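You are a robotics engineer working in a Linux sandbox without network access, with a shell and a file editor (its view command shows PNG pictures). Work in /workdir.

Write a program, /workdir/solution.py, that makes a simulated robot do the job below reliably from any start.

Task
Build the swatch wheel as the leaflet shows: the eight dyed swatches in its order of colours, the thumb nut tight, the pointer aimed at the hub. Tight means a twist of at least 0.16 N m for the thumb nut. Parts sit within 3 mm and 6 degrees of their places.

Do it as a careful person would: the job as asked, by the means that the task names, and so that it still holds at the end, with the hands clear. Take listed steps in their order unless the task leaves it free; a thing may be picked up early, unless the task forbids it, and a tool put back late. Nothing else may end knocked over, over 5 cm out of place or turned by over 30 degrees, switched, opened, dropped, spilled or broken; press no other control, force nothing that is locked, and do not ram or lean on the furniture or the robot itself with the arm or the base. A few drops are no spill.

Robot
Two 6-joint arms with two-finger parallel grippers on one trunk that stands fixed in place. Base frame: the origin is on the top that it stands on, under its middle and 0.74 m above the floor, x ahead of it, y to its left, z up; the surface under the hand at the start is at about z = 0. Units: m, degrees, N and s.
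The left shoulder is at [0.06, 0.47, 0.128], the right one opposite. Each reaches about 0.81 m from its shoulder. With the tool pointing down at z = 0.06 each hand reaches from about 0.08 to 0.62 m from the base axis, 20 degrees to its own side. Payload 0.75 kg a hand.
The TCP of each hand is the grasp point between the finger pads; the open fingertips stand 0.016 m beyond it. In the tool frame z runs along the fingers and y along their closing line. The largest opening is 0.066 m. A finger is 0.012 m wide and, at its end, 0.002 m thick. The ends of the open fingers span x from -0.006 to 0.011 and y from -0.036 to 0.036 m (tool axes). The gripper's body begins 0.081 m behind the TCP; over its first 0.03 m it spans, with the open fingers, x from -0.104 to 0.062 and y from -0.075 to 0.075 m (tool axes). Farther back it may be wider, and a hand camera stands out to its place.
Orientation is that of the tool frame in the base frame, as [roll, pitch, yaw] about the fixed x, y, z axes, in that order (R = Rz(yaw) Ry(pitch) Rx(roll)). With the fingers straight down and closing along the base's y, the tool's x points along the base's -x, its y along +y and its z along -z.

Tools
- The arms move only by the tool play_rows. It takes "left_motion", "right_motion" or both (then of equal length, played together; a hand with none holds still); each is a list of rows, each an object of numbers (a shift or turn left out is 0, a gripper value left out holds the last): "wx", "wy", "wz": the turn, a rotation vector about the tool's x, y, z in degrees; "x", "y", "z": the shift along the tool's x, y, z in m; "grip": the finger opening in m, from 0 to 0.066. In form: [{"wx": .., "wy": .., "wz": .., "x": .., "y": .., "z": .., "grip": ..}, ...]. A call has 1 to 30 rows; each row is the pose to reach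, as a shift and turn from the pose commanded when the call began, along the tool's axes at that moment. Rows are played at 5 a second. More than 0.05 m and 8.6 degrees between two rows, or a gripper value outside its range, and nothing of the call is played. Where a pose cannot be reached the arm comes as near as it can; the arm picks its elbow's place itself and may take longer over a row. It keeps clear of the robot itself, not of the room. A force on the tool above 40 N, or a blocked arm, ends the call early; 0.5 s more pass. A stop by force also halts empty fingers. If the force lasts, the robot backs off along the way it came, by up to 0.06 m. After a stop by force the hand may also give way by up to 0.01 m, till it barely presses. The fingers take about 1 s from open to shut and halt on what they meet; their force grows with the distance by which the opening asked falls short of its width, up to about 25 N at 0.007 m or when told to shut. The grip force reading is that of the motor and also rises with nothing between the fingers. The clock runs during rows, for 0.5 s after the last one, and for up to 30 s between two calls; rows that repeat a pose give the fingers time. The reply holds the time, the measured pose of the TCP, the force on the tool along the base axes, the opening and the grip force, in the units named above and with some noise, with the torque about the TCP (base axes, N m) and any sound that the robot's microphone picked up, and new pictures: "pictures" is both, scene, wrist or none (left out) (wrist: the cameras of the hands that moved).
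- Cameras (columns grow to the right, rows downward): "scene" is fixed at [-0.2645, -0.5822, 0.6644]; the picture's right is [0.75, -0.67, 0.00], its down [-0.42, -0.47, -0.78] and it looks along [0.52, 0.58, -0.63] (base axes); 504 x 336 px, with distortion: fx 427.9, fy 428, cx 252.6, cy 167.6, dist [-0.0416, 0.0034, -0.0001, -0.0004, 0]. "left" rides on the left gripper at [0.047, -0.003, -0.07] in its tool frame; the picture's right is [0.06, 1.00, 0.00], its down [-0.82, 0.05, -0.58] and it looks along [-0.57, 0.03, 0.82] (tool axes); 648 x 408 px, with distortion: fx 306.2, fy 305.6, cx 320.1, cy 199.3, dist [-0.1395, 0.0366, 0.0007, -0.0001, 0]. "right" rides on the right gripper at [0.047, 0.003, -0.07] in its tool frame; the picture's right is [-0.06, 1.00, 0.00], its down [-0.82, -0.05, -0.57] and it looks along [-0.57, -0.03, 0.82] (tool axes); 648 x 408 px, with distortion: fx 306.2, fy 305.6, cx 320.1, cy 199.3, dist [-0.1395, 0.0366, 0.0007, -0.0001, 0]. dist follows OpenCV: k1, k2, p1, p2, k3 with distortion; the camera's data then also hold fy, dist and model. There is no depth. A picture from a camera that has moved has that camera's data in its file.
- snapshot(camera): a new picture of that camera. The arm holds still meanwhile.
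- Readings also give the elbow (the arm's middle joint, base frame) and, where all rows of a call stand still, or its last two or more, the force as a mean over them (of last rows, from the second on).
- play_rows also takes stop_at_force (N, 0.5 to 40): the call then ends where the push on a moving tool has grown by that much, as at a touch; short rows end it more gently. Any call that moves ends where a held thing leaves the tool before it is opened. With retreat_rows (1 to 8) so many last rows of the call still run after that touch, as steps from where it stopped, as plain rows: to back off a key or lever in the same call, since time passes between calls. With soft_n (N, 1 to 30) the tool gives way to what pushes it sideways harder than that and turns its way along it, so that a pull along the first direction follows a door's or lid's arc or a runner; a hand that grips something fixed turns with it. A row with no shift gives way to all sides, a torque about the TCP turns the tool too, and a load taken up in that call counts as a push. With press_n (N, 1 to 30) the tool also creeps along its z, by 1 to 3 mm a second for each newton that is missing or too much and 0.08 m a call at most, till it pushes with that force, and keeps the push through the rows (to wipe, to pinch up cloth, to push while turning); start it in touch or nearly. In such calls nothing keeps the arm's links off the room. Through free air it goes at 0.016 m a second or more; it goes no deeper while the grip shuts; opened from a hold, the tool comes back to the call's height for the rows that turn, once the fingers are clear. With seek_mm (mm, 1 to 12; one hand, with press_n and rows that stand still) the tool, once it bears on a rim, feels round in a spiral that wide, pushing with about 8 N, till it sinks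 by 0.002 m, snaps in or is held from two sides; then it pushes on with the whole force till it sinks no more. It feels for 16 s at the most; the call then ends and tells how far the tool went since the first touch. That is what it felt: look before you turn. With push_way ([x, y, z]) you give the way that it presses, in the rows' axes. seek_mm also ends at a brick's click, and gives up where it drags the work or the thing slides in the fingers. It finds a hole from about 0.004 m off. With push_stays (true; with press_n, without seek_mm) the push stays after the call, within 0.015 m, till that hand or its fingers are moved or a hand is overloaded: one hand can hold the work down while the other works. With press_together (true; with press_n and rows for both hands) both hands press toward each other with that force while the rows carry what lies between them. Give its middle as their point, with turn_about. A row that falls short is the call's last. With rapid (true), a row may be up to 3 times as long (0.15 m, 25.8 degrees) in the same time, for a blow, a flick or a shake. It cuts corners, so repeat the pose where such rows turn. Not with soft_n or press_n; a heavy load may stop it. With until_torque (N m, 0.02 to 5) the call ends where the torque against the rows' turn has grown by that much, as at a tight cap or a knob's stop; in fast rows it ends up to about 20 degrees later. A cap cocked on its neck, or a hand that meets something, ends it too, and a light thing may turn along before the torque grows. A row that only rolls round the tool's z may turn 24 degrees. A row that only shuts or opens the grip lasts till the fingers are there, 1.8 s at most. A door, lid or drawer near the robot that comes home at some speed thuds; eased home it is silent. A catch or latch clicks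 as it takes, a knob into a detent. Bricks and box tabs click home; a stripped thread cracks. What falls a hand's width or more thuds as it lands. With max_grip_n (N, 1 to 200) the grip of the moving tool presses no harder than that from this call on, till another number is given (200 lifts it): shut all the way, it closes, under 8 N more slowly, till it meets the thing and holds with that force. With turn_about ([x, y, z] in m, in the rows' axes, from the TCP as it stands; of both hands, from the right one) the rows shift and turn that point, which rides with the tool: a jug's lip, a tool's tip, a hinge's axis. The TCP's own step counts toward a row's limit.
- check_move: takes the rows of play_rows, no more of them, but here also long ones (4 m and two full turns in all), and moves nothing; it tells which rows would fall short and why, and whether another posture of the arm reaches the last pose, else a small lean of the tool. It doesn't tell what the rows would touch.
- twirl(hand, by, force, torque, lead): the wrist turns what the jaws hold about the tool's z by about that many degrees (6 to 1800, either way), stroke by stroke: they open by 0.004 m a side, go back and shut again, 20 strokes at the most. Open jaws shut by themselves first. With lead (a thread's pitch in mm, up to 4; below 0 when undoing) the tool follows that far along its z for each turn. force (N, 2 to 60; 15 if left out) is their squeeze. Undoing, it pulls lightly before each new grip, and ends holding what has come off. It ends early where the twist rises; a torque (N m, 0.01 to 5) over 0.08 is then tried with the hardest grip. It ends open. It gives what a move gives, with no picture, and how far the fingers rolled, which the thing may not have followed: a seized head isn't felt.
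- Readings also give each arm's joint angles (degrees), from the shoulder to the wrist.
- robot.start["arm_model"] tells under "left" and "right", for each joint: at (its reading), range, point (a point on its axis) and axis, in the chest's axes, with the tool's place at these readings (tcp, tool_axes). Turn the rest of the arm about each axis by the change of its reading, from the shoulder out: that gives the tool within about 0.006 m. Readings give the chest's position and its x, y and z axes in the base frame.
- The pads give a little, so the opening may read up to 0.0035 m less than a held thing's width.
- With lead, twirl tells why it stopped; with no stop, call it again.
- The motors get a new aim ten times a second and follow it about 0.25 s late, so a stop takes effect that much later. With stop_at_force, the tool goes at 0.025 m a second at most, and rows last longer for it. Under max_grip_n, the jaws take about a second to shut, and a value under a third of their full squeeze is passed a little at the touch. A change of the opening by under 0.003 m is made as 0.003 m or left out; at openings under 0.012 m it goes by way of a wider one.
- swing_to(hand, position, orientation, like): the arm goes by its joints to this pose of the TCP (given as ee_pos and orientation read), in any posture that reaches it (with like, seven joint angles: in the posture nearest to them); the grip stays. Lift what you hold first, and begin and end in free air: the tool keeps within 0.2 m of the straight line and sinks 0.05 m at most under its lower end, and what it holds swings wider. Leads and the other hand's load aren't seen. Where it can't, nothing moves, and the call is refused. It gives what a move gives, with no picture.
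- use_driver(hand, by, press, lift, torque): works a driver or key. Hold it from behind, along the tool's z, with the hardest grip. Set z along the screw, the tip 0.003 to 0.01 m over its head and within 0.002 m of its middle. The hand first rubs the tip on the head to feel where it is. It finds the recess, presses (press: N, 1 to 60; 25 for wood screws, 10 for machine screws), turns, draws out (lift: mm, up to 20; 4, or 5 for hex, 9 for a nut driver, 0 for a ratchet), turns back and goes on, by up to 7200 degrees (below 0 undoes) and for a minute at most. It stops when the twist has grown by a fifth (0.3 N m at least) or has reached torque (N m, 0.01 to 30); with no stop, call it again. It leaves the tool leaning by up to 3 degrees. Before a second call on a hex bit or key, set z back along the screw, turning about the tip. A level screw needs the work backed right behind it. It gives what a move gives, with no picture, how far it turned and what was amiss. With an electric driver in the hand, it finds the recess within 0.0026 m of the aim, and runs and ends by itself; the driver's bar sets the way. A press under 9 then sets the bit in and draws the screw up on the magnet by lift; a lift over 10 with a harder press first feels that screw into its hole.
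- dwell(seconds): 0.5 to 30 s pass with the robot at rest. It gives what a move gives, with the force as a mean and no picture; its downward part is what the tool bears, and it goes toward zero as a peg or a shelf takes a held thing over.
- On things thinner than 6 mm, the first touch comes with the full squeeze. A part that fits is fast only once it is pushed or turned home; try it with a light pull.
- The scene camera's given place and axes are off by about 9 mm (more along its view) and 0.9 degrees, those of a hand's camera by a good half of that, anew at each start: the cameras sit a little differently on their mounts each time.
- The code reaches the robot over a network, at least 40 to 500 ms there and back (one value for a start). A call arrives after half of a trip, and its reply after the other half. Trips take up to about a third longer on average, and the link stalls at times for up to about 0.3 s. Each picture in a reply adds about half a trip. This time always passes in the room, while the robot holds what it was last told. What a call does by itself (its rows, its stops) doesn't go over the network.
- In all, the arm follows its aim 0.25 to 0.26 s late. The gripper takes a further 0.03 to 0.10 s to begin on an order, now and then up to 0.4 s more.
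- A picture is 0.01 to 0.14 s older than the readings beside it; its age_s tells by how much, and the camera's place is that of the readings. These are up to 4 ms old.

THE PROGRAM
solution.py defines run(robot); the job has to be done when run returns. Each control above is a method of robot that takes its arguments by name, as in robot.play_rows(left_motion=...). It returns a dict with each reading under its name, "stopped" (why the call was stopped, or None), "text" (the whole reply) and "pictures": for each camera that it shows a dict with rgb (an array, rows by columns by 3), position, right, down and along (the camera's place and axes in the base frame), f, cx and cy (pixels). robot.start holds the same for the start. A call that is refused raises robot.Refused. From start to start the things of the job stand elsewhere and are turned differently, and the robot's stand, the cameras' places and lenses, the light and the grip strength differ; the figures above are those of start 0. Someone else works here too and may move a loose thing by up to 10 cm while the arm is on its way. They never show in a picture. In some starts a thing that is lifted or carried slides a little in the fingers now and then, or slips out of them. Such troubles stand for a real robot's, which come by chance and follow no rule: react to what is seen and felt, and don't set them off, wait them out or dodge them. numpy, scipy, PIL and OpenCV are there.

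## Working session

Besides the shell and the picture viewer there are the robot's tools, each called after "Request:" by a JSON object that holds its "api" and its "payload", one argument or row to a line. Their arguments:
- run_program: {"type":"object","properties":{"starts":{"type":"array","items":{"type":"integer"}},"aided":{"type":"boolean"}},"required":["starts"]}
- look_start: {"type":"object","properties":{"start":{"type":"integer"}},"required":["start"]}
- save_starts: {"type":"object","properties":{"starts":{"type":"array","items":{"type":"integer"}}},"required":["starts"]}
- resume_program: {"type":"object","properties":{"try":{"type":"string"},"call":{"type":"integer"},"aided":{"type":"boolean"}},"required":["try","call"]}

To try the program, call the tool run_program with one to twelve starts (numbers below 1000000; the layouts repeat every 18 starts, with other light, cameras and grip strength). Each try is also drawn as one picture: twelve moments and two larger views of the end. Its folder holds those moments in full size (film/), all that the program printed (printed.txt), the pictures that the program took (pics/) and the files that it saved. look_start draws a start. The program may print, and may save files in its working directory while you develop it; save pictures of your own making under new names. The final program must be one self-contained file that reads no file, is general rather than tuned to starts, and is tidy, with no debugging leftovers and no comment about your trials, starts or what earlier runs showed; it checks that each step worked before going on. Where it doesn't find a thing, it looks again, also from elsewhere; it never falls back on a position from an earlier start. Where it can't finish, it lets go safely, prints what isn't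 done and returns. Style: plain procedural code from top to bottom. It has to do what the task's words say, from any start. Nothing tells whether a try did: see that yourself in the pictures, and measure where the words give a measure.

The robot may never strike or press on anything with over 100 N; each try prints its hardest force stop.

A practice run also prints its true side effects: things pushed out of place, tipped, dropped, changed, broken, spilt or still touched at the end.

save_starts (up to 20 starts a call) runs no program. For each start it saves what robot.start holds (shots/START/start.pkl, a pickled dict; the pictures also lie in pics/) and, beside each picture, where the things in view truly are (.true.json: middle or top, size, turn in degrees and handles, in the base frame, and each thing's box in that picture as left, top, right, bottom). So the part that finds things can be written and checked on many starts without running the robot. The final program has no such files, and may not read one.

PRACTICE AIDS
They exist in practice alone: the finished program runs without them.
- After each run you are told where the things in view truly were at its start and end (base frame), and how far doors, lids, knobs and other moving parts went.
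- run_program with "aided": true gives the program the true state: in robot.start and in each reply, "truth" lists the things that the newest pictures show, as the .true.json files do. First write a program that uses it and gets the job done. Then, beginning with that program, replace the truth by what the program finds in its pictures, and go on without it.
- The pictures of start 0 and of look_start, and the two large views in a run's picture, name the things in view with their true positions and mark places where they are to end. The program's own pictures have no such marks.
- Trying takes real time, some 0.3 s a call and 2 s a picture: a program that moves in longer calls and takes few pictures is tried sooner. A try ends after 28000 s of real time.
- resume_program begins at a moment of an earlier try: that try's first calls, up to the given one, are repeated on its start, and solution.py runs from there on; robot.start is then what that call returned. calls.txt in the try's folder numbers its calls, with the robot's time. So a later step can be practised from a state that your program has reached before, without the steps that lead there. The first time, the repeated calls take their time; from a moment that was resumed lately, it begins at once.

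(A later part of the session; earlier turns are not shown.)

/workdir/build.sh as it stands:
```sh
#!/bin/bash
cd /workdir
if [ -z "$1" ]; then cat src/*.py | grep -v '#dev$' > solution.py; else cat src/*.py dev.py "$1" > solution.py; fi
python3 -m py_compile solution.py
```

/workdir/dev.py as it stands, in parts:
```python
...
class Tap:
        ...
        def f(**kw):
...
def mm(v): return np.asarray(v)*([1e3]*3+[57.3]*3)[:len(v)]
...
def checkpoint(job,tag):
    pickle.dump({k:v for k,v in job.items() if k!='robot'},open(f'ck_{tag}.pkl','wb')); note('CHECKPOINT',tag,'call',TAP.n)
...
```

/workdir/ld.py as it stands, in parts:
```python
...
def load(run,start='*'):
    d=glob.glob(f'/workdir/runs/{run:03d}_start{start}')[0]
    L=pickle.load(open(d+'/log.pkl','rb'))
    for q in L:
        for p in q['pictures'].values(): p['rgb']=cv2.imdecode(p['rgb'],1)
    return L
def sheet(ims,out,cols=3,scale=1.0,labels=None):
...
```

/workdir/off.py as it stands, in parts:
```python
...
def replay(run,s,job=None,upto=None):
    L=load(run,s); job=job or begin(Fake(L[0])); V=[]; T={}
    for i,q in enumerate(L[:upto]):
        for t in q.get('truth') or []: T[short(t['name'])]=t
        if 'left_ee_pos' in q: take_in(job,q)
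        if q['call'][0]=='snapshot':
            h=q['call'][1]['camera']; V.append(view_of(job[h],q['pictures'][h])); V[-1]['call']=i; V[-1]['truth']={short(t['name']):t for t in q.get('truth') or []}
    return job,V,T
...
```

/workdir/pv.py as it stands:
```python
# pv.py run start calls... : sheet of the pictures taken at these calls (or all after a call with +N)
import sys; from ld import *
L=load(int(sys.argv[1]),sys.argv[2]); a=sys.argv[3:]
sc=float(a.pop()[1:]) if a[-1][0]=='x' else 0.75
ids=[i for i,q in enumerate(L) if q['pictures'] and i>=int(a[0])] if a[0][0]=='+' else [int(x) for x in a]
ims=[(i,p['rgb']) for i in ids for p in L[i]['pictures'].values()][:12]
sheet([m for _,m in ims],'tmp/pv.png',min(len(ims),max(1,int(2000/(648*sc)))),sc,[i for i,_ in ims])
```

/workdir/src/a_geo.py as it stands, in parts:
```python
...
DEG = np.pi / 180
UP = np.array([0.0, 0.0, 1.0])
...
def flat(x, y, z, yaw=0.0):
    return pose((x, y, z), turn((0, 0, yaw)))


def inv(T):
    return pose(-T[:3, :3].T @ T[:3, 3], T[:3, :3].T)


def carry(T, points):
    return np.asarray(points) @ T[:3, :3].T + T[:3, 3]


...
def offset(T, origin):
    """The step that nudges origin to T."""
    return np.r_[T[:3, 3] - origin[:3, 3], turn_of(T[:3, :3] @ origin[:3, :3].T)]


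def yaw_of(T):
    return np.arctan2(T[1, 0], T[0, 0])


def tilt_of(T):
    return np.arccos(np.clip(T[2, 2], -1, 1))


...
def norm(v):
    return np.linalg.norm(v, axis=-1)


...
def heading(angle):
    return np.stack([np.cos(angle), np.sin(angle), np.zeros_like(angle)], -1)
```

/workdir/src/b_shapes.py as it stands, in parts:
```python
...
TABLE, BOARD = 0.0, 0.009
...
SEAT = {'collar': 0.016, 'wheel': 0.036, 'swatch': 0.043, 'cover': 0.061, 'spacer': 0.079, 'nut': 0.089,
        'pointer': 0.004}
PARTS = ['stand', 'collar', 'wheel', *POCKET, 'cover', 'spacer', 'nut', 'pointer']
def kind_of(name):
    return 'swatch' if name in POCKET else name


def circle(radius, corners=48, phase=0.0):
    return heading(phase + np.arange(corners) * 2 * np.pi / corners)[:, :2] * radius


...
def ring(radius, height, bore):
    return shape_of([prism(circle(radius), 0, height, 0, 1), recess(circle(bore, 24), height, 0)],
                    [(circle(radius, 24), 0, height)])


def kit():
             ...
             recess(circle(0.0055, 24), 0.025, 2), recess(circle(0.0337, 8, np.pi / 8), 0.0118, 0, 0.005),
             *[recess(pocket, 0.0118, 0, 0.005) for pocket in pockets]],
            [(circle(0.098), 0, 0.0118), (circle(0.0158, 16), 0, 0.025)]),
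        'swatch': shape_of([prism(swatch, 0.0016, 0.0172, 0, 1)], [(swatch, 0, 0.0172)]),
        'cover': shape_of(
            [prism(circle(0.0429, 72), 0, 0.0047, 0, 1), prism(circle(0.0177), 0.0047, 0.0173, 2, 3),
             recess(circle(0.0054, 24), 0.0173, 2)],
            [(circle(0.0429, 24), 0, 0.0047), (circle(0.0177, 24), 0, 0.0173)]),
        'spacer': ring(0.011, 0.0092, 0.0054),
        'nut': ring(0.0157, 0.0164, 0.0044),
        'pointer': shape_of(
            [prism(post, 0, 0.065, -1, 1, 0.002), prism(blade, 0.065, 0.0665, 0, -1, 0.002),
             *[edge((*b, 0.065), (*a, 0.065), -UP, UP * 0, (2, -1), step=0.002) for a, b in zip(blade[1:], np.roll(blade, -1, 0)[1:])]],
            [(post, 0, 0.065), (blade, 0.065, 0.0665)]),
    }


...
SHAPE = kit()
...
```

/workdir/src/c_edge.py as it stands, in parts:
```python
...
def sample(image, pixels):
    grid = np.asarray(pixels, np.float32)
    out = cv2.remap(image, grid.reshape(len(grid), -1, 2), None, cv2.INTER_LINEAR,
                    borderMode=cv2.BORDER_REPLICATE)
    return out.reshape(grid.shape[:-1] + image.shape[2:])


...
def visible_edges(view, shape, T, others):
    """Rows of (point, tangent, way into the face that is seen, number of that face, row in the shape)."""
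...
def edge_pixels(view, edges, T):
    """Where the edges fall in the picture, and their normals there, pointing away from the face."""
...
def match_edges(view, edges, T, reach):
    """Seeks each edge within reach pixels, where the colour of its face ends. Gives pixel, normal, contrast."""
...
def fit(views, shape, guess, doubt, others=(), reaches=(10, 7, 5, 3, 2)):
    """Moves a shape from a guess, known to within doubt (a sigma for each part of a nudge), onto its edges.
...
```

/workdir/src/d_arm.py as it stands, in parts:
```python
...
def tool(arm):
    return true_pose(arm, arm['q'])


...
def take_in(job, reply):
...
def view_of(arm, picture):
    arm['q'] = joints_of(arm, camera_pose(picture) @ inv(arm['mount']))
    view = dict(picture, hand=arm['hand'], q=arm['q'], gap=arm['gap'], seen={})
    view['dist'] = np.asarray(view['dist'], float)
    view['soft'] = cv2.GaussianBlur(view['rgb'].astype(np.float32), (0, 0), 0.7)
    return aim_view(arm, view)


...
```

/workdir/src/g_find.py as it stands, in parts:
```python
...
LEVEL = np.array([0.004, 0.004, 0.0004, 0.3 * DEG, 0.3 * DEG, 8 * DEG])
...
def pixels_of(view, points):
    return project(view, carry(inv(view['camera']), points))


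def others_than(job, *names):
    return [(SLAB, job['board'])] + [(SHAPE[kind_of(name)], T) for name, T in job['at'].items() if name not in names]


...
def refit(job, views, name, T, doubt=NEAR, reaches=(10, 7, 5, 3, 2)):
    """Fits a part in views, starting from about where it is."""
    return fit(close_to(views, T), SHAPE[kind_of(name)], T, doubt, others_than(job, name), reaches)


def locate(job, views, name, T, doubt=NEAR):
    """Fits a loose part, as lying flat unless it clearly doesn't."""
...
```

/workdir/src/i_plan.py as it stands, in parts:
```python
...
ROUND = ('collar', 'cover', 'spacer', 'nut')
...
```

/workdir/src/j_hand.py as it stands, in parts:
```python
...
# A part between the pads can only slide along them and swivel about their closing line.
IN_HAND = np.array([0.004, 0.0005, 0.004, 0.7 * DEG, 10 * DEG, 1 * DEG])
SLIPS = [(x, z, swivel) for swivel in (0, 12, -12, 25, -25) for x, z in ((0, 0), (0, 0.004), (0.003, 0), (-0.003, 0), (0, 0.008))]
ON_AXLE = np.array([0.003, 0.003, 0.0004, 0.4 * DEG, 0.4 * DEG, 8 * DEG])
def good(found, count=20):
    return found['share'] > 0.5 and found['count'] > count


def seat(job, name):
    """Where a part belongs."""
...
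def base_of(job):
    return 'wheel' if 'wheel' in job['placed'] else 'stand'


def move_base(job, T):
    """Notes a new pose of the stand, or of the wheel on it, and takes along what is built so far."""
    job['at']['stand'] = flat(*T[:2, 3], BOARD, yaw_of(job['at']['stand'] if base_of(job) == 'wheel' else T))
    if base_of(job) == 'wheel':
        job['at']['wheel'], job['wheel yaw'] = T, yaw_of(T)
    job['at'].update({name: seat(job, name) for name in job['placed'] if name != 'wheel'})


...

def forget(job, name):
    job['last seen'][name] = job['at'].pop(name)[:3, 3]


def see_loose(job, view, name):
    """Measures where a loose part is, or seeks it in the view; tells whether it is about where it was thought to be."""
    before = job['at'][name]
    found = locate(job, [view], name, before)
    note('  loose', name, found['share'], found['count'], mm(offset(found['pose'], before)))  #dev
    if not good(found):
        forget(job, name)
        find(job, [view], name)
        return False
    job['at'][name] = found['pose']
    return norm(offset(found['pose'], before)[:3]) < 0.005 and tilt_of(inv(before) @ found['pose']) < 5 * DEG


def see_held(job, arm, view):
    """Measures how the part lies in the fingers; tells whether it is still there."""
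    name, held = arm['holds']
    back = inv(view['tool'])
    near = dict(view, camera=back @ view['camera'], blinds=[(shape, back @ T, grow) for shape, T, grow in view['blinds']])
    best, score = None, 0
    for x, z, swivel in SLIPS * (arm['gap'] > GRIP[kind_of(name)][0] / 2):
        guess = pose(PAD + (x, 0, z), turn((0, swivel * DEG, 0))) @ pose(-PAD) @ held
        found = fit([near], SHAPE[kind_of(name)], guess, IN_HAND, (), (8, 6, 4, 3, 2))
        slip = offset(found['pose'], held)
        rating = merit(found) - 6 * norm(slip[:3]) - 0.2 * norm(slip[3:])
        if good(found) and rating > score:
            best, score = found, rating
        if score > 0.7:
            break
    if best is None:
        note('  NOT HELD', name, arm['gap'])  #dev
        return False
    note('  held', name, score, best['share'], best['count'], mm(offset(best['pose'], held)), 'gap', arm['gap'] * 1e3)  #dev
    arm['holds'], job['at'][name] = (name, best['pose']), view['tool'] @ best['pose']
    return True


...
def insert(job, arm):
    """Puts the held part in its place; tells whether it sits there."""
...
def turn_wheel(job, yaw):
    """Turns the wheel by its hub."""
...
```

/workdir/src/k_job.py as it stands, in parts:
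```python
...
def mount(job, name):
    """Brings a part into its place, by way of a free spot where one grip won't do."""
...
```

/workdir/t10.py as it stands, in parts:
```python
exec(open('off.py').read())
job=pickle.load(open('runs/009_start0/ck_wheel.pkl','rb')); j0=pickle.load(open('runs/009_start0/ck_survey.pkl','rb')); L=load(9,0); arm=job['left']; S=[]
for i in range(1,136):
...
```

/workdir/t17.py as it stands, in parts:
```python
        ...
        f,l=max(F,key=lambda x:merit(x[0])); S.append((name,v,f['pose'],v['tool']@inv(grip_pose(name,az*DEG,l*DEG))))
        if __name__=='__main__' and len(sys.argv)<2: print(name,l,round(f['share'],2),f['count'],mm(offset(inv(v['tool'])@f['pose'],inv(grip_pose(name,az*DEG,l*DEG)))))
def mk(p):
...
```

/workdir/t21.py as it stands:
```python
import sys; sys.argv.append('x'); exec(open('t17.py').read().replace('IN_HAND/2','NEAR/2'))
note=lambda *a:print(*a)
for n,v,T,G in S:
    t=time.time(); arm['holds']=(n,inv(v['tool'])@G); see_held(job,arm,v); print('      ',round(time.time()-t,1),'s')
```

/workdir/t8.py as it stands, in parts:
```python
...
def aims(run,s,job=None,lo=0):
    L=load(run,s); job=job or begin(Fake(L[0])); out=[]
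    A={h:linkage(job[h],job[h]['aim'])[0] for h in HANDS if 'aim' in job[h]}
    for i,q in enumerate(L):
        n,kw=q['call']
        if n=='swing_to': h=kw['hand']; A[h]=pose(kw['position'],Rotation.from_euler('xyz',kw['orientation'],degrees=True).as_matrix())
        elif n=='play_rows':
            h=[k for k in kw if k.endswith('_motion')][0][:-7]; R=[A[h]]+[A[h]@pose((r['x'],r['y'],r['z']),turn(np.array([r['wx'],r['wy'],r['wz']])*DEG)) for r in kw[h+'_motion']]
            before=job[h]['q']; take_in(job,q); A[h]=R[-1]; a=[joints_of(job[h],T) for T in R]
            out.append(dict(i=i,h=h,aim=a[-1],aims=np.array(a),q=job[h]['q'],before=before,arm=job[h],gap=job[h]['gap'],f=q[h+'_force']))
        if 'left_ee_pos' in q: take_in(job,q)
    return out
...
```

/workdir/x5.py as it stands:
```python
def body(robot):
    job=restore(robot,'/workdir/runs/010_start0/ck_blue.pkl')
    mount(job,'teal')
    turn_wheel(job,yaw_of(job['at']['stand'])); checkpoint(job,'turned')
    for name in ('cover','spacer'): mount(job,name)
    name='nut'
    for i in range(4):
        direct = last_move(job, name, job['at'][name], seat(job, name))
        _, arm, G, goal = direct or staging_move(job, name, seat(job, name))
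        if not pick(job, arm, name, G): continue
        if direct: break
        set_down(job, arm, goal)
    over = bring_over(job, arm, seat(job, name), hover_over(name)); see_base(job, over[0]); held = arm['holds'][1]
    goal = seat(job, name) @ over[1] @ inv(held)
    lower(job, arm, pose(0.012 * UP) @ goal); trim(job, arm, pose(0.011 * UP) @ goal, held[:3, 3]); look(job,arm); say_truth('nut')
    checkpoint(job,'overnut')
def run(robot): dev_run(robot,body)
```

```bash
cd /workdir && python3 pv.py 12 0 62 77 80 87 91 x1; python3 - <<'E'
import sys; sys.path.insert(0,'/workdir')
from ld import *
L=load(12,0)
for i in (80,87,91):
    print(i,[t for t in L[i]['truth'] if 'spacer' in t['name']])
for i in range(84,96): print(i,L[i]['call'][0],len(L[i]['call'][1].get('right_motion',[])),L[i].get('right_finger_gap'),L[i].get('right_grip_force'),L[i].get('right_force'))
E
```

```text
80 [{'name': 'hub spacer', 'centre': [0.479, -0.031, 0.014], 'size': [0.022, 0.022, 0.01], 'yaw': -114.0, 'tilt': 0, 'foot_top_z': [0.009, 0.019]}]
87 [{'name': 'hub spacer', 'centre': [0.479, -0.032, 0.047], 'size': [0.022, 0.022, 0.01], 'yaw': -114.0, 'tilt': 1, 'foot_top_z': [0.042, 0.053]}]
91 [{'name': 'hub spacer', 'centre': [0.338, 0.07, 0.123], 'size': [0.022, 0.022, 0.01], 'yaw': -161.0, 'tilt': 7, 'foot_top_z': [0.116, 0.129]}]
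84 play_rows 6 0.0374 0.1 [2.5, 1.4, 1.8]
85 play_rows 2 0.0205 25.2 [1.6, 1.0, 2.6]
86 play_rows 5 0.0205 25.2 [-0.1, -0.3, -3.2]
87 snapshot 0 None None None
88 play_rows 30 0.0205 25.0 [2.6, 3.7, -0.6]
89 play_rows 30 0.0205 25.0 [3.0, 5.4, -0.4]
90 play_rows 19 0.0205 24.9 [1.2, 4.2, 2.5]
91 snapshot 0 None None None
92 play_rows 5 0.0205 24.9 [1.1, 6.5, 2.8]
93 play_rows 2 0.0205 25.4 [-0.4, 1.0, 0.9]
94 play_rows 4 0.0205 24.5 [0.1, 2.3, 9.8]
95 play_rows 3 0.0205 25.2 [0.0, -1.6, -2.8]
```

View /workdir/tmp/pv.png

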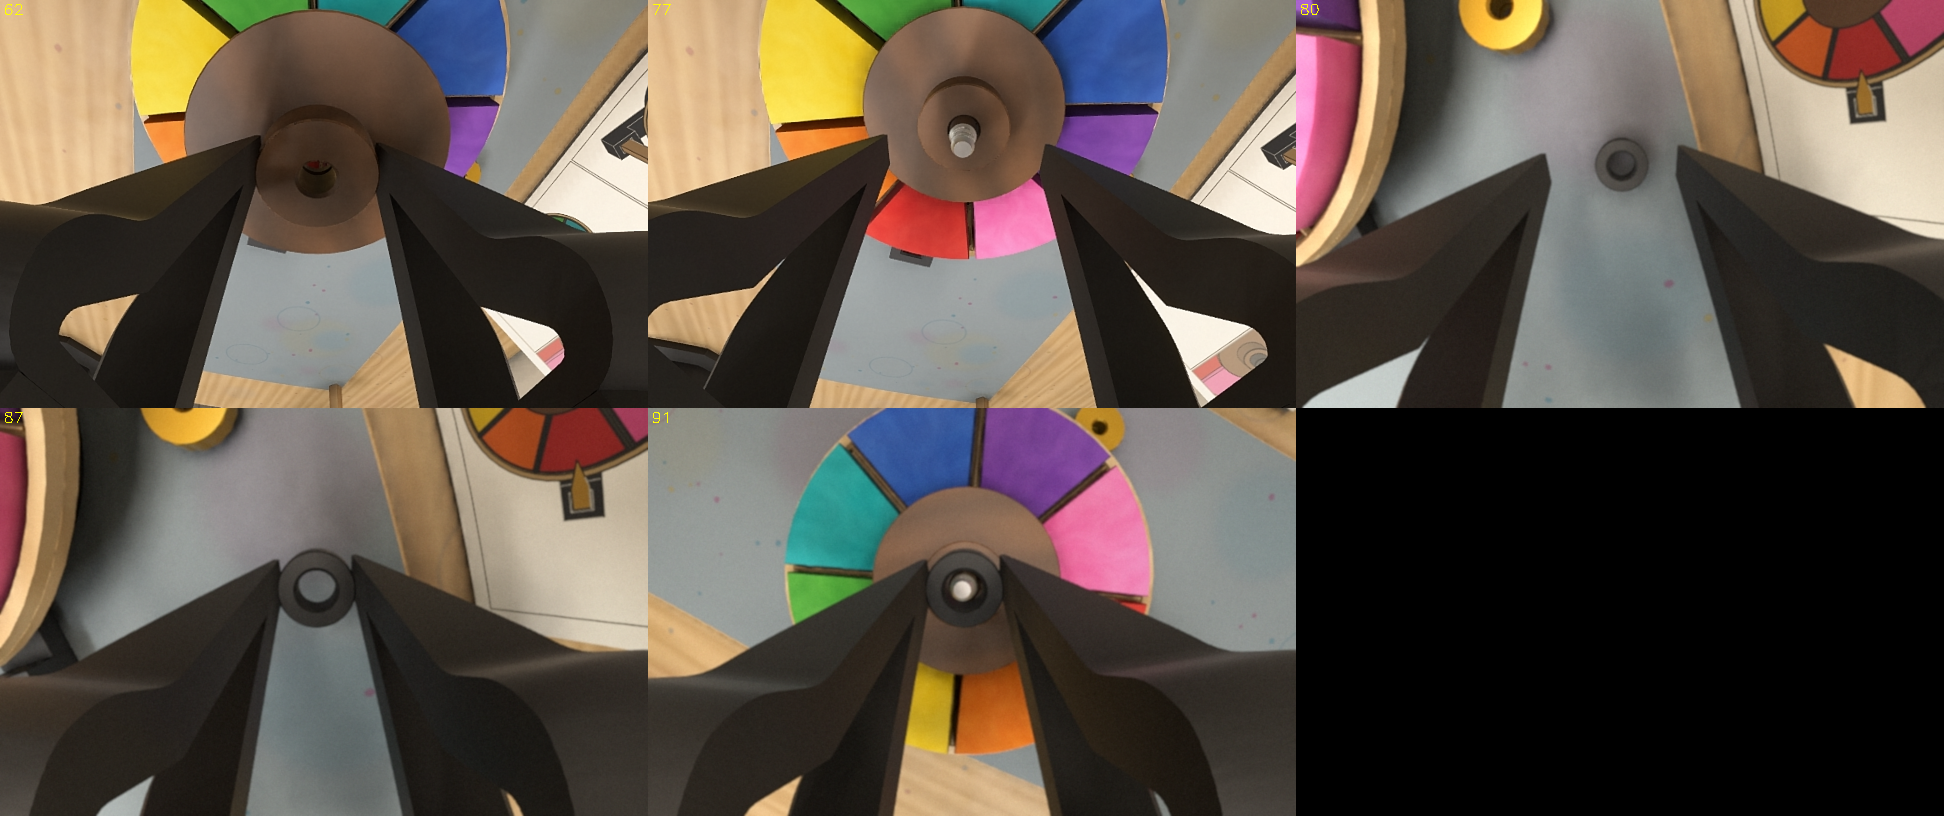

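```bash
cd /workdir && cat > t22.py <<'E'
exec(open('off.py').read())
job=pickle.load(open('runs/012_start0/ck_cover.pkl','rb')); L=load(12,0); arm=job['right']; ims=[]
def crop(v,n,T,sc=6,r=50):
    e=visible_edges(v,SHAPE[kind_of(n)],T,[]); px,nn,c=match_edges(v,e,T,2); at=edge_pixels(v,e,T)[0]; err=((at-px)*nn).sum(1)
    c0=at.mean(0).astype(int); x0,y0=max(c0[0]-r,0),max(c0[1]-r,0); im=cv2.resize((255*(v['rgb'][y0:y0+2*r,x0:x0+2*r]/255)**.6).astype('u1'),None,fx=sc,fy=sc,interpolation=cv2.INTER_CUBIC)
    for p,ok,cc in zip(at,np.abs(err)<1.2,c): cv2.circle(im,tuple(((p-(x0,y0)+.5)*sc).astype(int)),2,(0,255,0) if ok and cc>10 else (255,255,0) if ok and cc>4 else (255,0,0),-1)
    return im
if __name__=='__main__':
  arm['gap']=.038; v=view_of(arm,L[80]['pictures']['right']); f=locate(job,[v],'spacer',job['at']['spacer']); ims.append(crop(v,'spacer',f['pose'])); print(f['share'])
  for t,i in((87,86),(91,90)):
    arm['gap']=.0205; v=view_of(arm,L[t]['pictures']['right'])
    if t==87: take_in(job,L[85]); held=inv(tool(arm))@f['pose']
    g=fit([v],SHAPE['spacer'],v['tool']@held,[.002]*3+[1*DEG]*3,(),(6,4,3,2)); print(g['share'],mm(offset(inv(v['tool'])@g['pose'],held))); ims.append(crop(v,'spacer',g['pose']))
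  sheet(ims,'tmp/pv.png',3)
E
python3 t22.py
```

```text
0.5416667
0.75438595 [ 1.48 -0.7  -0.27  0.04 -0.26  0.01]
0.37485868 [ 1.59  0.27 -1.19  0.12 -0.    0.04]
```

View /workdir/tmp/pv.png

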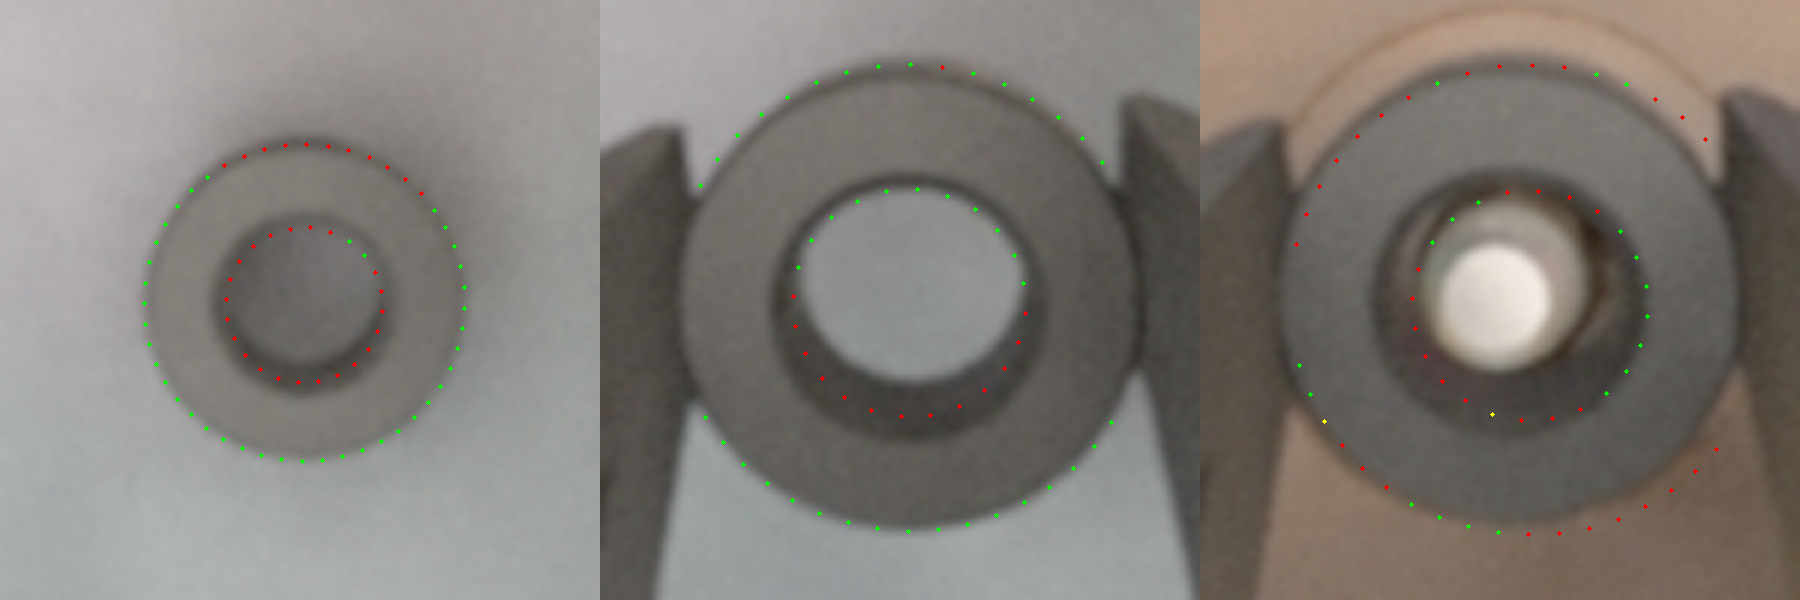

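```bash
cd /workdir && cat > t23.py <<'E'
exec(open('t22.py').read().split("if __name__")[0])
# radial profiles of brightness round the axis, on the top face's plane
job9=pickle.load(open('runs/009_start0/ck_survey.pkl','rb')); L9=load(9,0)
print([(i,q['call'][1]['camera']) for i,q in enumerate(L9) if q['call'][0]=='snapshot' and i>52])
def vw(job,L,i):
    j=max(k for k in range(i) if 'left_ee_pos' in L[k]); take_in(job,L[j]); h=L[i]['call'][1]['camera']; return view_of(job[h],L[i]['pictures'][h])
job0=pickle.load(open('runs/012_start0/ck_turned.pkl','rb')); P=[]
sn=[i for i,q in enumerate(L9) if q['call'][0]=='snapshot' and i>52]
for n,J,LL,i,T,top,R in[('spacer',job,L,80,job['at']['spacer'],.010,.014),('cover',job0,L,54,job0['at']['cover'],.018,.021),('cover',job,L,77,job['at']['cover'],.018,.021),('collar',job9,L9,sn[0],job9['at']['collar'],.020,.023),('wheel',job9,L9,sn[4],job9['at']['wheel'],.025,.019)]:
    v=vw(J,LL,i); f=fit([v],SHAPE[n],T,LEVEL,(),(8,5,3,2)); print(n,f['share'])
    r=np.arange(.002,R,.0001); a=np.arange(0,2*np.pi,.02); pts=r[:,None,None]*heading(a)[None]+top*UP
    im=sample(v['rgb'],pixels_of(v,carry(f['pose'],pts))); im=cv2.resize((255*(im/255)**.7).astype('u1'),(380,len(r)*4))
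    for k in range(3,int(R*1e3)+1): cv2.putText(im,f'-{k}',(0,int((k*1e-3-.002)/.0001*4)+6),0,.4,(0,255,0))
    P.append(im)
sheet(P,'tmp/pv.png',5)
E
python3 t23.py
```

```text
[(55, 'left'), (62, 'left'), (65, 'left'), (90, 'left'), (93, 'left'), (96, 'left'), (101, 'left'), (103, 'left'), (132, 'left'), (135, 'left')]
spacer 0.5416667
cover 0.9213932
cover 0.72030425
collar 0.989011
wheel 0.0
```

View /workdir/tmp/pv.png

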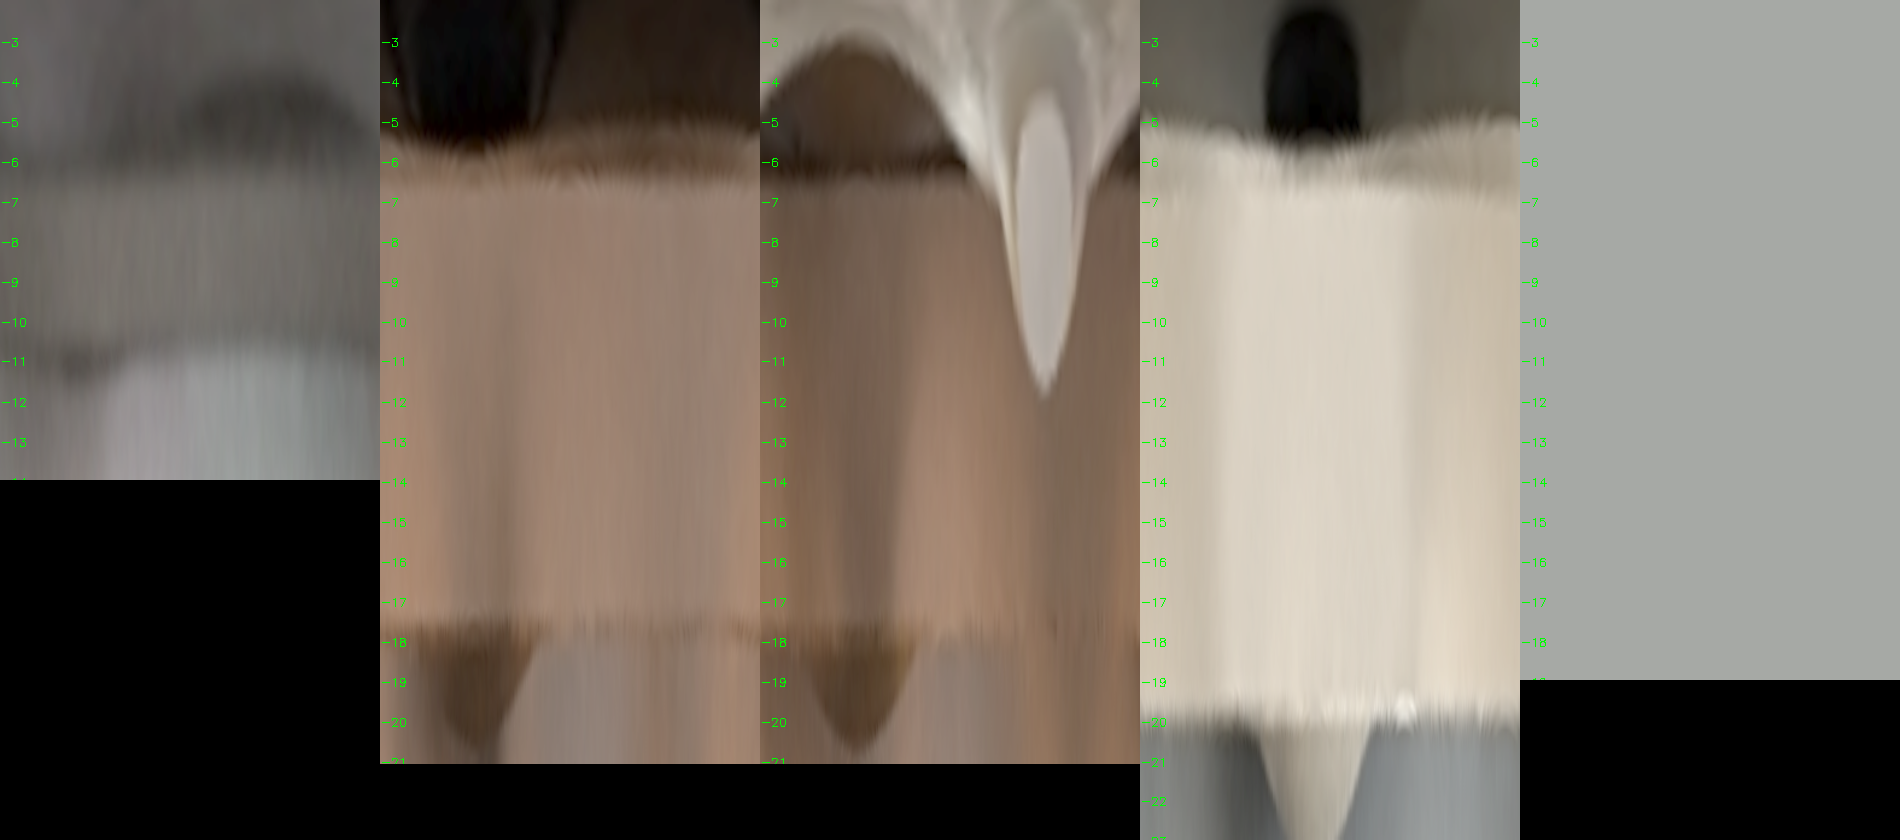

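```bash
cd /workdir && python3 - <<'E'
p='src/b_shapes.py'; s=open(p).read()
s=s.replace("ring(0.011, 0.0092, 0.0054)","ring(0.0108, 0.0098, 0.0063)")
open(p,'w').write(s)
p='src/j_hand.py'; s=open(p).read()
s=s.replace("IN_HAND = np.array([0.004, 0.0005, 0.004, 0.7 * DEG, 10 * DEG, 1 * DEG])","IN_HAND = np.array([0.002, 0.0004, 0.002, 0.5 * DEG, 2 * DEG, 0.7 * DEG])")
s=s.replace("6 * norm(slip[:3]) - 0.2 * norm(slip[3:])","10 * norm(slip[:3]) - 0.5 * norm(slip[3:])")
a=s.index("def move_base"); b=s.index("def forget")
s=s[:a]+'''def riders(job):
    """The stand, or the wheel once that is on it, and the parts that turn with it."""
    base = base_of(job)
    return [base] + [name for name in job['placed'] if PARTS.index(base) < PARTS.index(name) and name != 'pointer']


def move_base(job, T):
    """Notes a new pose of the stand, or of the wheel on it, and takes along what is built so far."""
    step = T @ inv(job['at'][base_of(job)])
    job['at'].update({name: step @ job['at'][name] for name in riders(job)})
    if base_of(job) == 'wheel':
        job['at']['stand'], job['wheel yaw'] = flat(*T[:2, 3], BOARD, yaw_of(job['at']['stand'])), yaw_of(T)
        job['at']['collar'] = seat(job, 'collar')


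def built(job):
    """The base and its riders as one shape."""
    edges, solids = [], []
    for number, name in enumerate(riders(job)):
        shape, T = SHAPE[kind_of(name)], inv(job['at'][base_of(job)]) @ job['at'][name]
        rows = shape['edges'].copy()
        rows[:, :12] = (rows[:, :12].reshape(-1, 3) @ T[:3, :3].T).reshape(-1, 12)
        rows[:, :3] += T[:3, 3]
        rows[:, 12:14] += 1000 * number * (rows[:, 12:14] >= 0)
        edges.append(rows)
        solids += [planes @ inv(T) for planes in shape['solids']]
    return {'edges': np.vstack(edges), 'solids': solids}


def see_base(job, view):
    """Measures where the stand, or the wheel on it, is; tells whether it is about where it was thought to be."""
    T = job['at'][base_of(job)]
    guess = flat(*T[:2, 3], BOARD + SEAT.get(base_of(job), 0), yaw_of(T))
    found = fit([view], built(job), guess, ON_AXLE, others_than(job, *riders(job)), (14, 10, 7, 5, 3, 2))
    note('  base', found['share'], found['count'], mm(offset(found['pose'], T)))  #dev
    if good(found, 50):
        move_base(job, found['pose'])
    return good(found, 50)


'''+s[b:]
s=s.replace('''    job['at'][name] = found['pose']
    turned = name in ROUND or name == 'wheel' or abs(error[5]) < 4 * DEG
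    return norm(error[:2]) < 0.0025 and abs(error[2]) < 0.002 and tilt_of(found['pose']) < 4 * DEG and turned
''','''    T = job['at'][name] = found['pose']
    turned = name not in ROUND and name != 'wheel' and abs(error[5]) > 4 * DEG
    if turned or norm(error[:2]) > 0.0025 or abs(error[2]) > 0.002 or tilt_of(T) > 4 * DEG:
        return False
    job['at'][name] = refit(job, [view], name, flat(*T[:2, 3], goal[2, 3], yaw_of(T)), ON_AXLE / 2, (4, 3, 2))['pose']
    return True
''')
open(p,'w').write(s)
E
cat > t24.py <<'E'
exec(open('t22.py').read().split("if __name__")[0])
note=lambda *a:print(*a)
def vw(job,L,i):
    j=max(k for k in range(i) if 'left_ee_pos' in L[k]); take_in(job,L[j]); h=L[i]['call'][1]['camera']; return view_of(job[h],L[i]['pictures'][h])
if __name__=='__main__':
  v=vw(job,L,77); see_base(job,v)
  v=vw(job,L,80); see_loose(job,v,'spacer'); take_in(job,L[85]); arm['holds']=('spacer',inv(tool(arm))@job['at']['spacer'])
  for i in (87,91):
    v=vw(job,L,i); see_held(job,arm,v); print(tilt_of(job['at']['spacer'])/DEG)
  see_base(job,v)
  job=pickle.load(open('runs/012_start0/ck_teal.pkl','rb'))
  for i in (41,44): t=time.time(); see_base(job,vw(job,L,i)); print(time.time()-t)
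E
python3 t24.py;  OMP_NUM_THREADS=1 python3 t21.py | paste - - | cut -c1-200
```

```text
  base 0.7811278 440 [-0.41  0.17  0.5   0.16  0.3  -0.02]
  loose spacer 0.8472222 72 [ 0.42 -0.18  0.01 -0.04 -0.01 -0.  ]
  held spacer 0.6817880653147911 0.9491525 59 [ 2.09 -0.52 -1.06 -0.09 -0.33 -0.07] gap 20.5
0.9796516195068368
  held spacer 0.6487946411826457 0.87520766 59 [ 0.08 -0.06 -0.37  0.01 -0.12  0.  ] gap 20.5
6.925573404665235
  base 0.7394659 483 [ 0.88 -1.01  0.86 -0.72 -0.76  0.14]
  base 0.8030923 464 [ 0.03 -0.04  0.18 -0.05  0.45 -0.17]
0.05611872673034668
  base 0.76837105 577 [-0.17  0.05 -0.49  0.07 -0.34 -0.13]
0.06088447570800781
  held green 0.666768870452512 0.94578487 59 [ 1.88  0.48 -1.83 -0.1  -1.42  0.42] gap 53.5	       0.2 s
  held green 0.6713957404149034 0.9491525 59 [ 1.77  0.45 -1.88 -0.07 -1.16  0.55] gap 53.5	       0.2 s
  held yellow 0.7108282605383661 0.9259259 81 [ 1.65 -0.06  0.19  0.06  1.73  0.05] gap 53.5	       0.0 s
  held yellow 0.599309509878089 0.7888683 80 [ 1.76 -0.1   0.25  0.06  1.59  0.25] gap 53.5	       0.2 s
  held orange 0.6091938104763449 0.7739414 79 [ 0.05  0.01 -0.22  0.11 -0.68 -0.12] gap 53.5	       0.2 s
  held orange 0.6934562810728637 0.87594086 79 [ 0.06  0.01 -0.41  0.02  0.07  0.14] gap 53.5	       0.2 s
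  held red 0.5566014788496612 0.7145997 81 [ 1.21 -0.38  0.79  0.03  0.04  0.17] gap 53.5	       0.2 s
  held red 0.5916350628729703 0.76273024 81 [ 1.4  -0.33  0.68  0.14  0.39  0.24] gap 53.5	       0.2 s
  held pink 0.6167108797926962 0.775464 83 [ 0.   -0.07 -0.07  0.08 -0.79 -0.18] gap 53.5	       0.2 s
  held pink 0.6861201890094611 0.8568209 84 [-0.12 -0.1  -0.14  0.19  0.31  0.24] gap 53.5	       0.2 s
  held purple 0.7067785305642024 0.90501523 78 [-0.53  0.16 -1.03  0.01  0.16 -0.13] gap 53.5	       0.0 s
  held purple 0.6505352052926704 0.83378845 78 [-0.66  0.2  -0.93  0.1  -0.12 -0.08] gap 53.5	       0.2 s
  held blue 0.5991104291428617 0.7724538 78 [ 0.52  0.07 -0.84  0.43  0.43  0.26] gap 53.5	       0.2 s
  held blue 0.7168273688200867 0.921531 79 [ 0.55  0.03 -1.03  0.46  0.63  0.13] gap 53.5	       0.0 s
  held teal 0.701361703535317 0.8990537 78 [ 0.11  0.28 -0.85 -0.17  0.57 -0.05] gap 53.5	       0.0 s
  held teal 0.6825961067900052 0.8692875 79 [ 0.04  0.15 -0.74  0.2   0.35  0.  ] gap 53.5	       0.2 s
```

```bash
cd /workdir && python3 - <<'E'
s=open('x5.py').read()
s=s.replace("010_start0/ck_blue","012_start0/ck_cover").replace("""    mount(job,'teal')
    turn_wheel(job,yaw_of(job['at']['stand'])); checkpoint(job,'turned')
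    for name in ('cover','spacer'): mount(job,name)
""","    mount(job,'spacer')\n")
open('x5.py','w').write(s)
E
./build.sh x5.py; sed -n '381,385p' runs/012_start0/calls.txt
```

```text
381 750.7 s play_rows
382 752.5 s play_rows
383 752.8 s snapshot
384 758.6 s play_rows
385 764.6 s play_rows
```

Request:
{"api": "resume_program", "payload": {
  "try": "012_start0",
  "call": 383,
  "aided": true
}}

```text
start 0: the program ran to its end; ended at 880 s after 69 calls; force stops 0; side effects: sw nut is still touched; picture: runs/013_start0/film.png
truly, at the start (base frame, m): wheel stand middle [0.335, 0.038, 0.057], turned -90.0 degrees; bearing collar middle [0.256, 0.263, 0.019], turned 47.0 degrees; ribbed wheel middle [0.356, 0.432, 0.021], turned -107.0 degrees; red swatch middle [0.347, -0.213, 0.018], turned 167.0 degrees; orange swatch middle [0.206, -0.095, 0.016], turned -160.0 degrees; yellow swatch middle [0.45, -0.22, 0.018], turned -15.0 degrees; green swatch middle [0.205, -0.322, 0.016], turned -25.0 degrees; teal swatch middle [0.355, -0.125, 0.018], turned 175.0 degrees; blue swatch middle [0.487, -0.111, 0.018], turned 7.0 degrees; purple swatch middle [0.26, -0.22, 0.018], turned 165.0 degrees; pink swatch middle [0.383, -0.326, 0.018], turned 26.0 degrees; hub cover middle [0.353, 0.227, 0.018], turned -76.0 degrees; hub spacer middle [0.479, -0.031, 0.014], turned -114.0 degrees; pointer post middle [0.489, -0.34, 0.043], turned -38.0 degrees; thumb nut middle [0.454, 0.04, 0.018], turned 5.0 degrees; swatch board middle [0.365, 0.06, 0.005], turned -90.0 degrees
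truly, at the end (base frame, m): wheel stand middle [0.335, 0.038, 0.057], turned -90.0 degrees; ribbed wheel middle [0.335, 0.07, 0.057], turned 89.0 degrees; red swatch middle [0.334, 0.007, 0.06], turned -91.0 degrees; orange swatch middle [0.29, 0.026, 0.06], turned -137.0 degrees; yellow swatch middle [0.272, 0.071, 0.06], turned 179.0 degrees; green swatch middle [0.292, 0.115, 0.06], turned 134.0 degrees; teal swatch middle [0.336, 0.134, 0.06], turned 89.0 degrees; blue swatch middle [0.381, 0.114, 0.06], turned 44.0 degrees; purple swatch middle [0.399, 0.068, 0.06], turned 0.0 degrees; pink swatch middle [0.379, 0.025, 0.06], turned -47.0 degrees; hub cover middle [0.335, 0.07, 0.079], turned -49.0 degrees; hub spacer middle [0.335, 0.07, 0.093], turned 93.0 degrees; pointer post middle [0.489, -0.34, 0.043], turned -38.0 degrees; thumb nut middle [0.335, 0.068, 0.121], turned -95.0 degrees; swatch board middle [0.365, 0.06, 0.005], turned -90.0 degrees; swatch leaflet middle [0.639, 0.13, 0.133], turned -90.0 degrees
```

```bash
cd /workdir && cat runs/013_start0/notes.txt | cut -c1-220
```

```text
[0 753s] pick spacer right [ 42.62  46.24  58.41  11.87  60.31 142.38]
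[3 765s]   loose spacer 0.8955342 72 [ 0.55 -0.07  0.01 -0.03 -0.01 -0.01]
[4 767s]     lower [-0.96  1.56  0.2  -0.05  0.01  0.39] [-2.3 -1.2  1. ]
[5 768s]     trim 1 [ 0.32  0.41  1.93 -0.51 -0.15  0.21]
[6 770s]     lower [-0.68  0.1   1.79 -0.09 -0.09  0.32] [0.6 1.1 3. ]
[10 775s]     trim 4 [ 0.16  0.5   0.21  0.12 -0.05 -0.06]
[13 778s]   held spacer 0.69 0.96461743 58 [ 1.81  0.08 -1.1   0.03 -0.22  0.02] gap 20.50
[13 778s] put spacer 2.91 [ 59.41  41.68  51.9    9.99  70.2  148.27]
[15 782s]   held spacer 0.73 0.9794017 59 [ 0.08  0.06 -0.12 -0.01 -0.07 -0.01] gap 20.50
[15 782s]   base 0.6578313 415 [ 0.27 -0.21  1.07  0.17  0.43  0.12]
[16 784s]     lower [-1.72  0.42 -4.6  -0.58  0.41  0.05] [ 6.2 10.7  2.7]
[23 792s]     trim 7 [-0.4  -0.46 -1.36 -0.59 -0.17  0.16]
[24 794s]     lower [-1.76 -0.11 -1.79 -0.38  0.2   0.25] [2.7 6.7 0.3]
[25 796s]     lower [-1.19  0.95  1.74  0.11 -0.01  0.35] [2.5 5.1 1.7]
[28 799s]   base 0.67779326 561 [-0.1   0.03  0.08 -0.19 -0.36 -0.12]
[28 799s]   seated? spacer 1.0 62 [ -0.36   0.62   4.37   0.16   0.43 105.39]
[28 799s] pick spacer left [-54.76  26.94  73.77  -1.52  79.02 -71.22]
[31 812s]   loose spacer 0.96902215 73 [-1.93 -1.12 -2.14  1.07 -1.5  -0.02]
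[32 814s]     lower [ 0.13  0.16  1.32  0.05 -0.09 -0.11] [ 1.6 -0.9  1.9]
[32 814s]     trim 0 [ 0.15  0.17  1.32  0.05 -0.09 -0.11]
[33 816s]     lower [ 0.14 -0.28  0.63  0.14 -0.06  0.16] [ 0.9 -1.   2.3]
[34 817s]     trim 1 [ 0.67  0.08 -0.66  0.27 -0.12  0.15]
[37 821s]   held spacer 0.59 0.8215274 76 [-0.16  0.03  2.65  0.04  3.6  -0.  ] gap 20.90
[37 821s] put spacer 0.72 [-53.46  26.69  74.79  -4.74  77.7   81.16]
[39 828s]   held spacer 0.77 0.9736842 76 [ 0.16 -0.02 -0.28  0.05  0.15 -0.01] gap 20.90
[39 828s]   base 0.8689459 351 [-0.04 -0.12 -0.85 -0.2   0.29  0.1 ]
[40 830s]     lower [-1.29  0.67 -0.44  0.2  -0.17 -0.11] [ 0.1 -1.6  2.2]
[43 834s]     trim 3 [ 0.51  0.5  -0.03  0.07 -0.59 -0.08]
[44 835s]     lower [-1.1   0.37  0.95 -0.22 -0.32 -0.1 ] [ 0.6 -0.9  2.6]
[45 837s]     lower [ 0.   -0.17  4.66 -0.22 -0.31 -0.11] [0.2 0.6 9.9]
[46 839s] put spacer 0.64 [-53.41  27.4   73.68  -4.9   79.    96.19]
[48 841s]   held spacer 0.77 0.9736842 76 [ 0.04  0.03 -0.05  0.06  0.18 -0.01] gap 20.90
[48 841s]   base 0.81412214 358 [-0.18 -0.01  0.13  0.16  0.01 -0.15]
[49 844s]     lower [ 0.7  -0.86 -0.41  0.06 -0.17  0.24] [ 0.7 -2.1  1.8]
[50 845s]     trim 1 [-0.22  0.13  0.49  0.26  0.07  0.22]
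[51 846s]     lower [-0.2  -0.35  0.49 -0.16 -0.18 -0.17] [ 0.4 -1.2  2.8]
[52 848s]     lower [-0.   -0.05  0.21 -0.08 -0.13 -0.2 ] [ 0.3 -0.4  2.3]
[55 851s]   base 0.80937123 399 [ 0.14  0.02  0.1  -0.03 -0.01  0.02]
[55 851s]   seated? spacer 0.95843816 84 [  0.65   0.17   1.37   2.4   -0.97 -60.23]
[55 851s]    truth spacer ([0.335, 0.07, 0.093], 93.0, 0, [0.088, 0.098]) 
[55 851s] CHECKPOINT spacer call 55
[55 851s] pick nut left [-47.22  55.97  37.14  -1.01  86.63 151.31]
[57 856s]   loose nut 0.79569894 93 [ 0.52 -0.15  0.33  0.01  0.16 -0.53]
[58 858s]     lower [ 0.46  0.05 -2.06 -0.01 -0.2  -0.16] [ 3.7 -3.3  2.9]
[58 858s]     trim 0 [ 0.5   0.04 -2.06 -0.01 -0.2  -0.16]
[59 860s]     lower [-0.45  0.31 -2.67 -0.14  0.06 -0.09] [ 3.1 -3.2  1.4]
[61 862s]     trim 2 [-0.14  0.79  0.04  0.05 -0.01 -0.09]
[64 866s]   held nut 0.53 0.798515 79 [-2.34  0.13  1.72  0.07 -9.29 -0.  ] gap 31.10
[64 866s] put nut 0.69 [ -51.21   24.05   77.05  -10.46   75.34 -110.22]
[67 877s]   held nut 0.55 0.7169151 81 [-0.5  -0.07  1.23 -0.05  1.32 -0.02] gap 31.10
[67 877s]   base 0.7670658 423 [-0.73 -0.36  0.1   0.44 -0.36  0.12]
[68 880s]     lower [ 0.23  0.11 -0.78 -0.04 -0.03 -0.13] [ 4.8 -5.6  0.6]
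[68 880s]     trim 0 [ 0.24  0.09  0.22 -0.04 -0.03 -0.13]
[69 880s]    truth nut ([0.335, 0.068, 0.121], -95.0, 8, [0.109, 0.132]) 
[69 880s] CHECKPOINT overnut call 69
[69 880s] real 164.62 cpu 6.42
```

```bash
cd /workdir && cat > t25.py <<'E'
exec(open('t24.py').read().split("if __name__")[0])
job=pickle.load(open('runs/013_start0/ck_spacer.pkl','rb')); L=load(13,0); ims=[]
v=vw(job,L,55); T=refit(job,[v],'spacer',seat(job,'spacer'),ON_AXLE/(1,1,10,10,10,1))['pose']; ims.append(crop(v,'spacer',T,8,40))
v=vw(job,L,28); T=refit(job,[v],'spacer',seat(job,'spacer'),ON_AXLE/(1,1,10,10,10,1))['pose']; ims.append(crop(v,'spacer',T,8,40))
v=vw(job,L,57); T=job['at']['nut']; T=refit(job,[v],'nut',flat(*T[:2,3],BOARD),ON_AXLE/(1,1,10,10,10,1))['pose']; ims.append(crop(v,'nut',T,6,53))
take_in(job,L[62]); held=inv(tool(job['left']))@T
for i in(64,67,69):
    v=vw(job,L,i); f=fit([v],SHAPE['nut'],v['tool']@held,[.001,.001,.0001]+[.1*DEG]*3); print(f['share'],mm(offset(inv(v['tool'])@f['pose'],held))); ims.append(crop(v,'nut',f['pose'],4,80))
sheet(ims,'tmp/pv.png',3)
for i in (57,64,67,69): print([t for t in L[i]['truth'] if 'nut' in t['name']])
E
python3 t25.py
```

```text
Traceback (most recent call last):
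  File "/workdir/t25.py", line 1, in <module>
    exec(open('t24.py').read().split("if __name__")[0])
    ~~~~^^^^^^^^^^^^^^^^^^^^^^^^^^^^^^^^^^^^^^^^^^^^^^^
  File "<string>", line 1
    exec(open('t22.py').read().split("
                                     ^
SyntaxError: unterminated string literal (detected at line 1)
```

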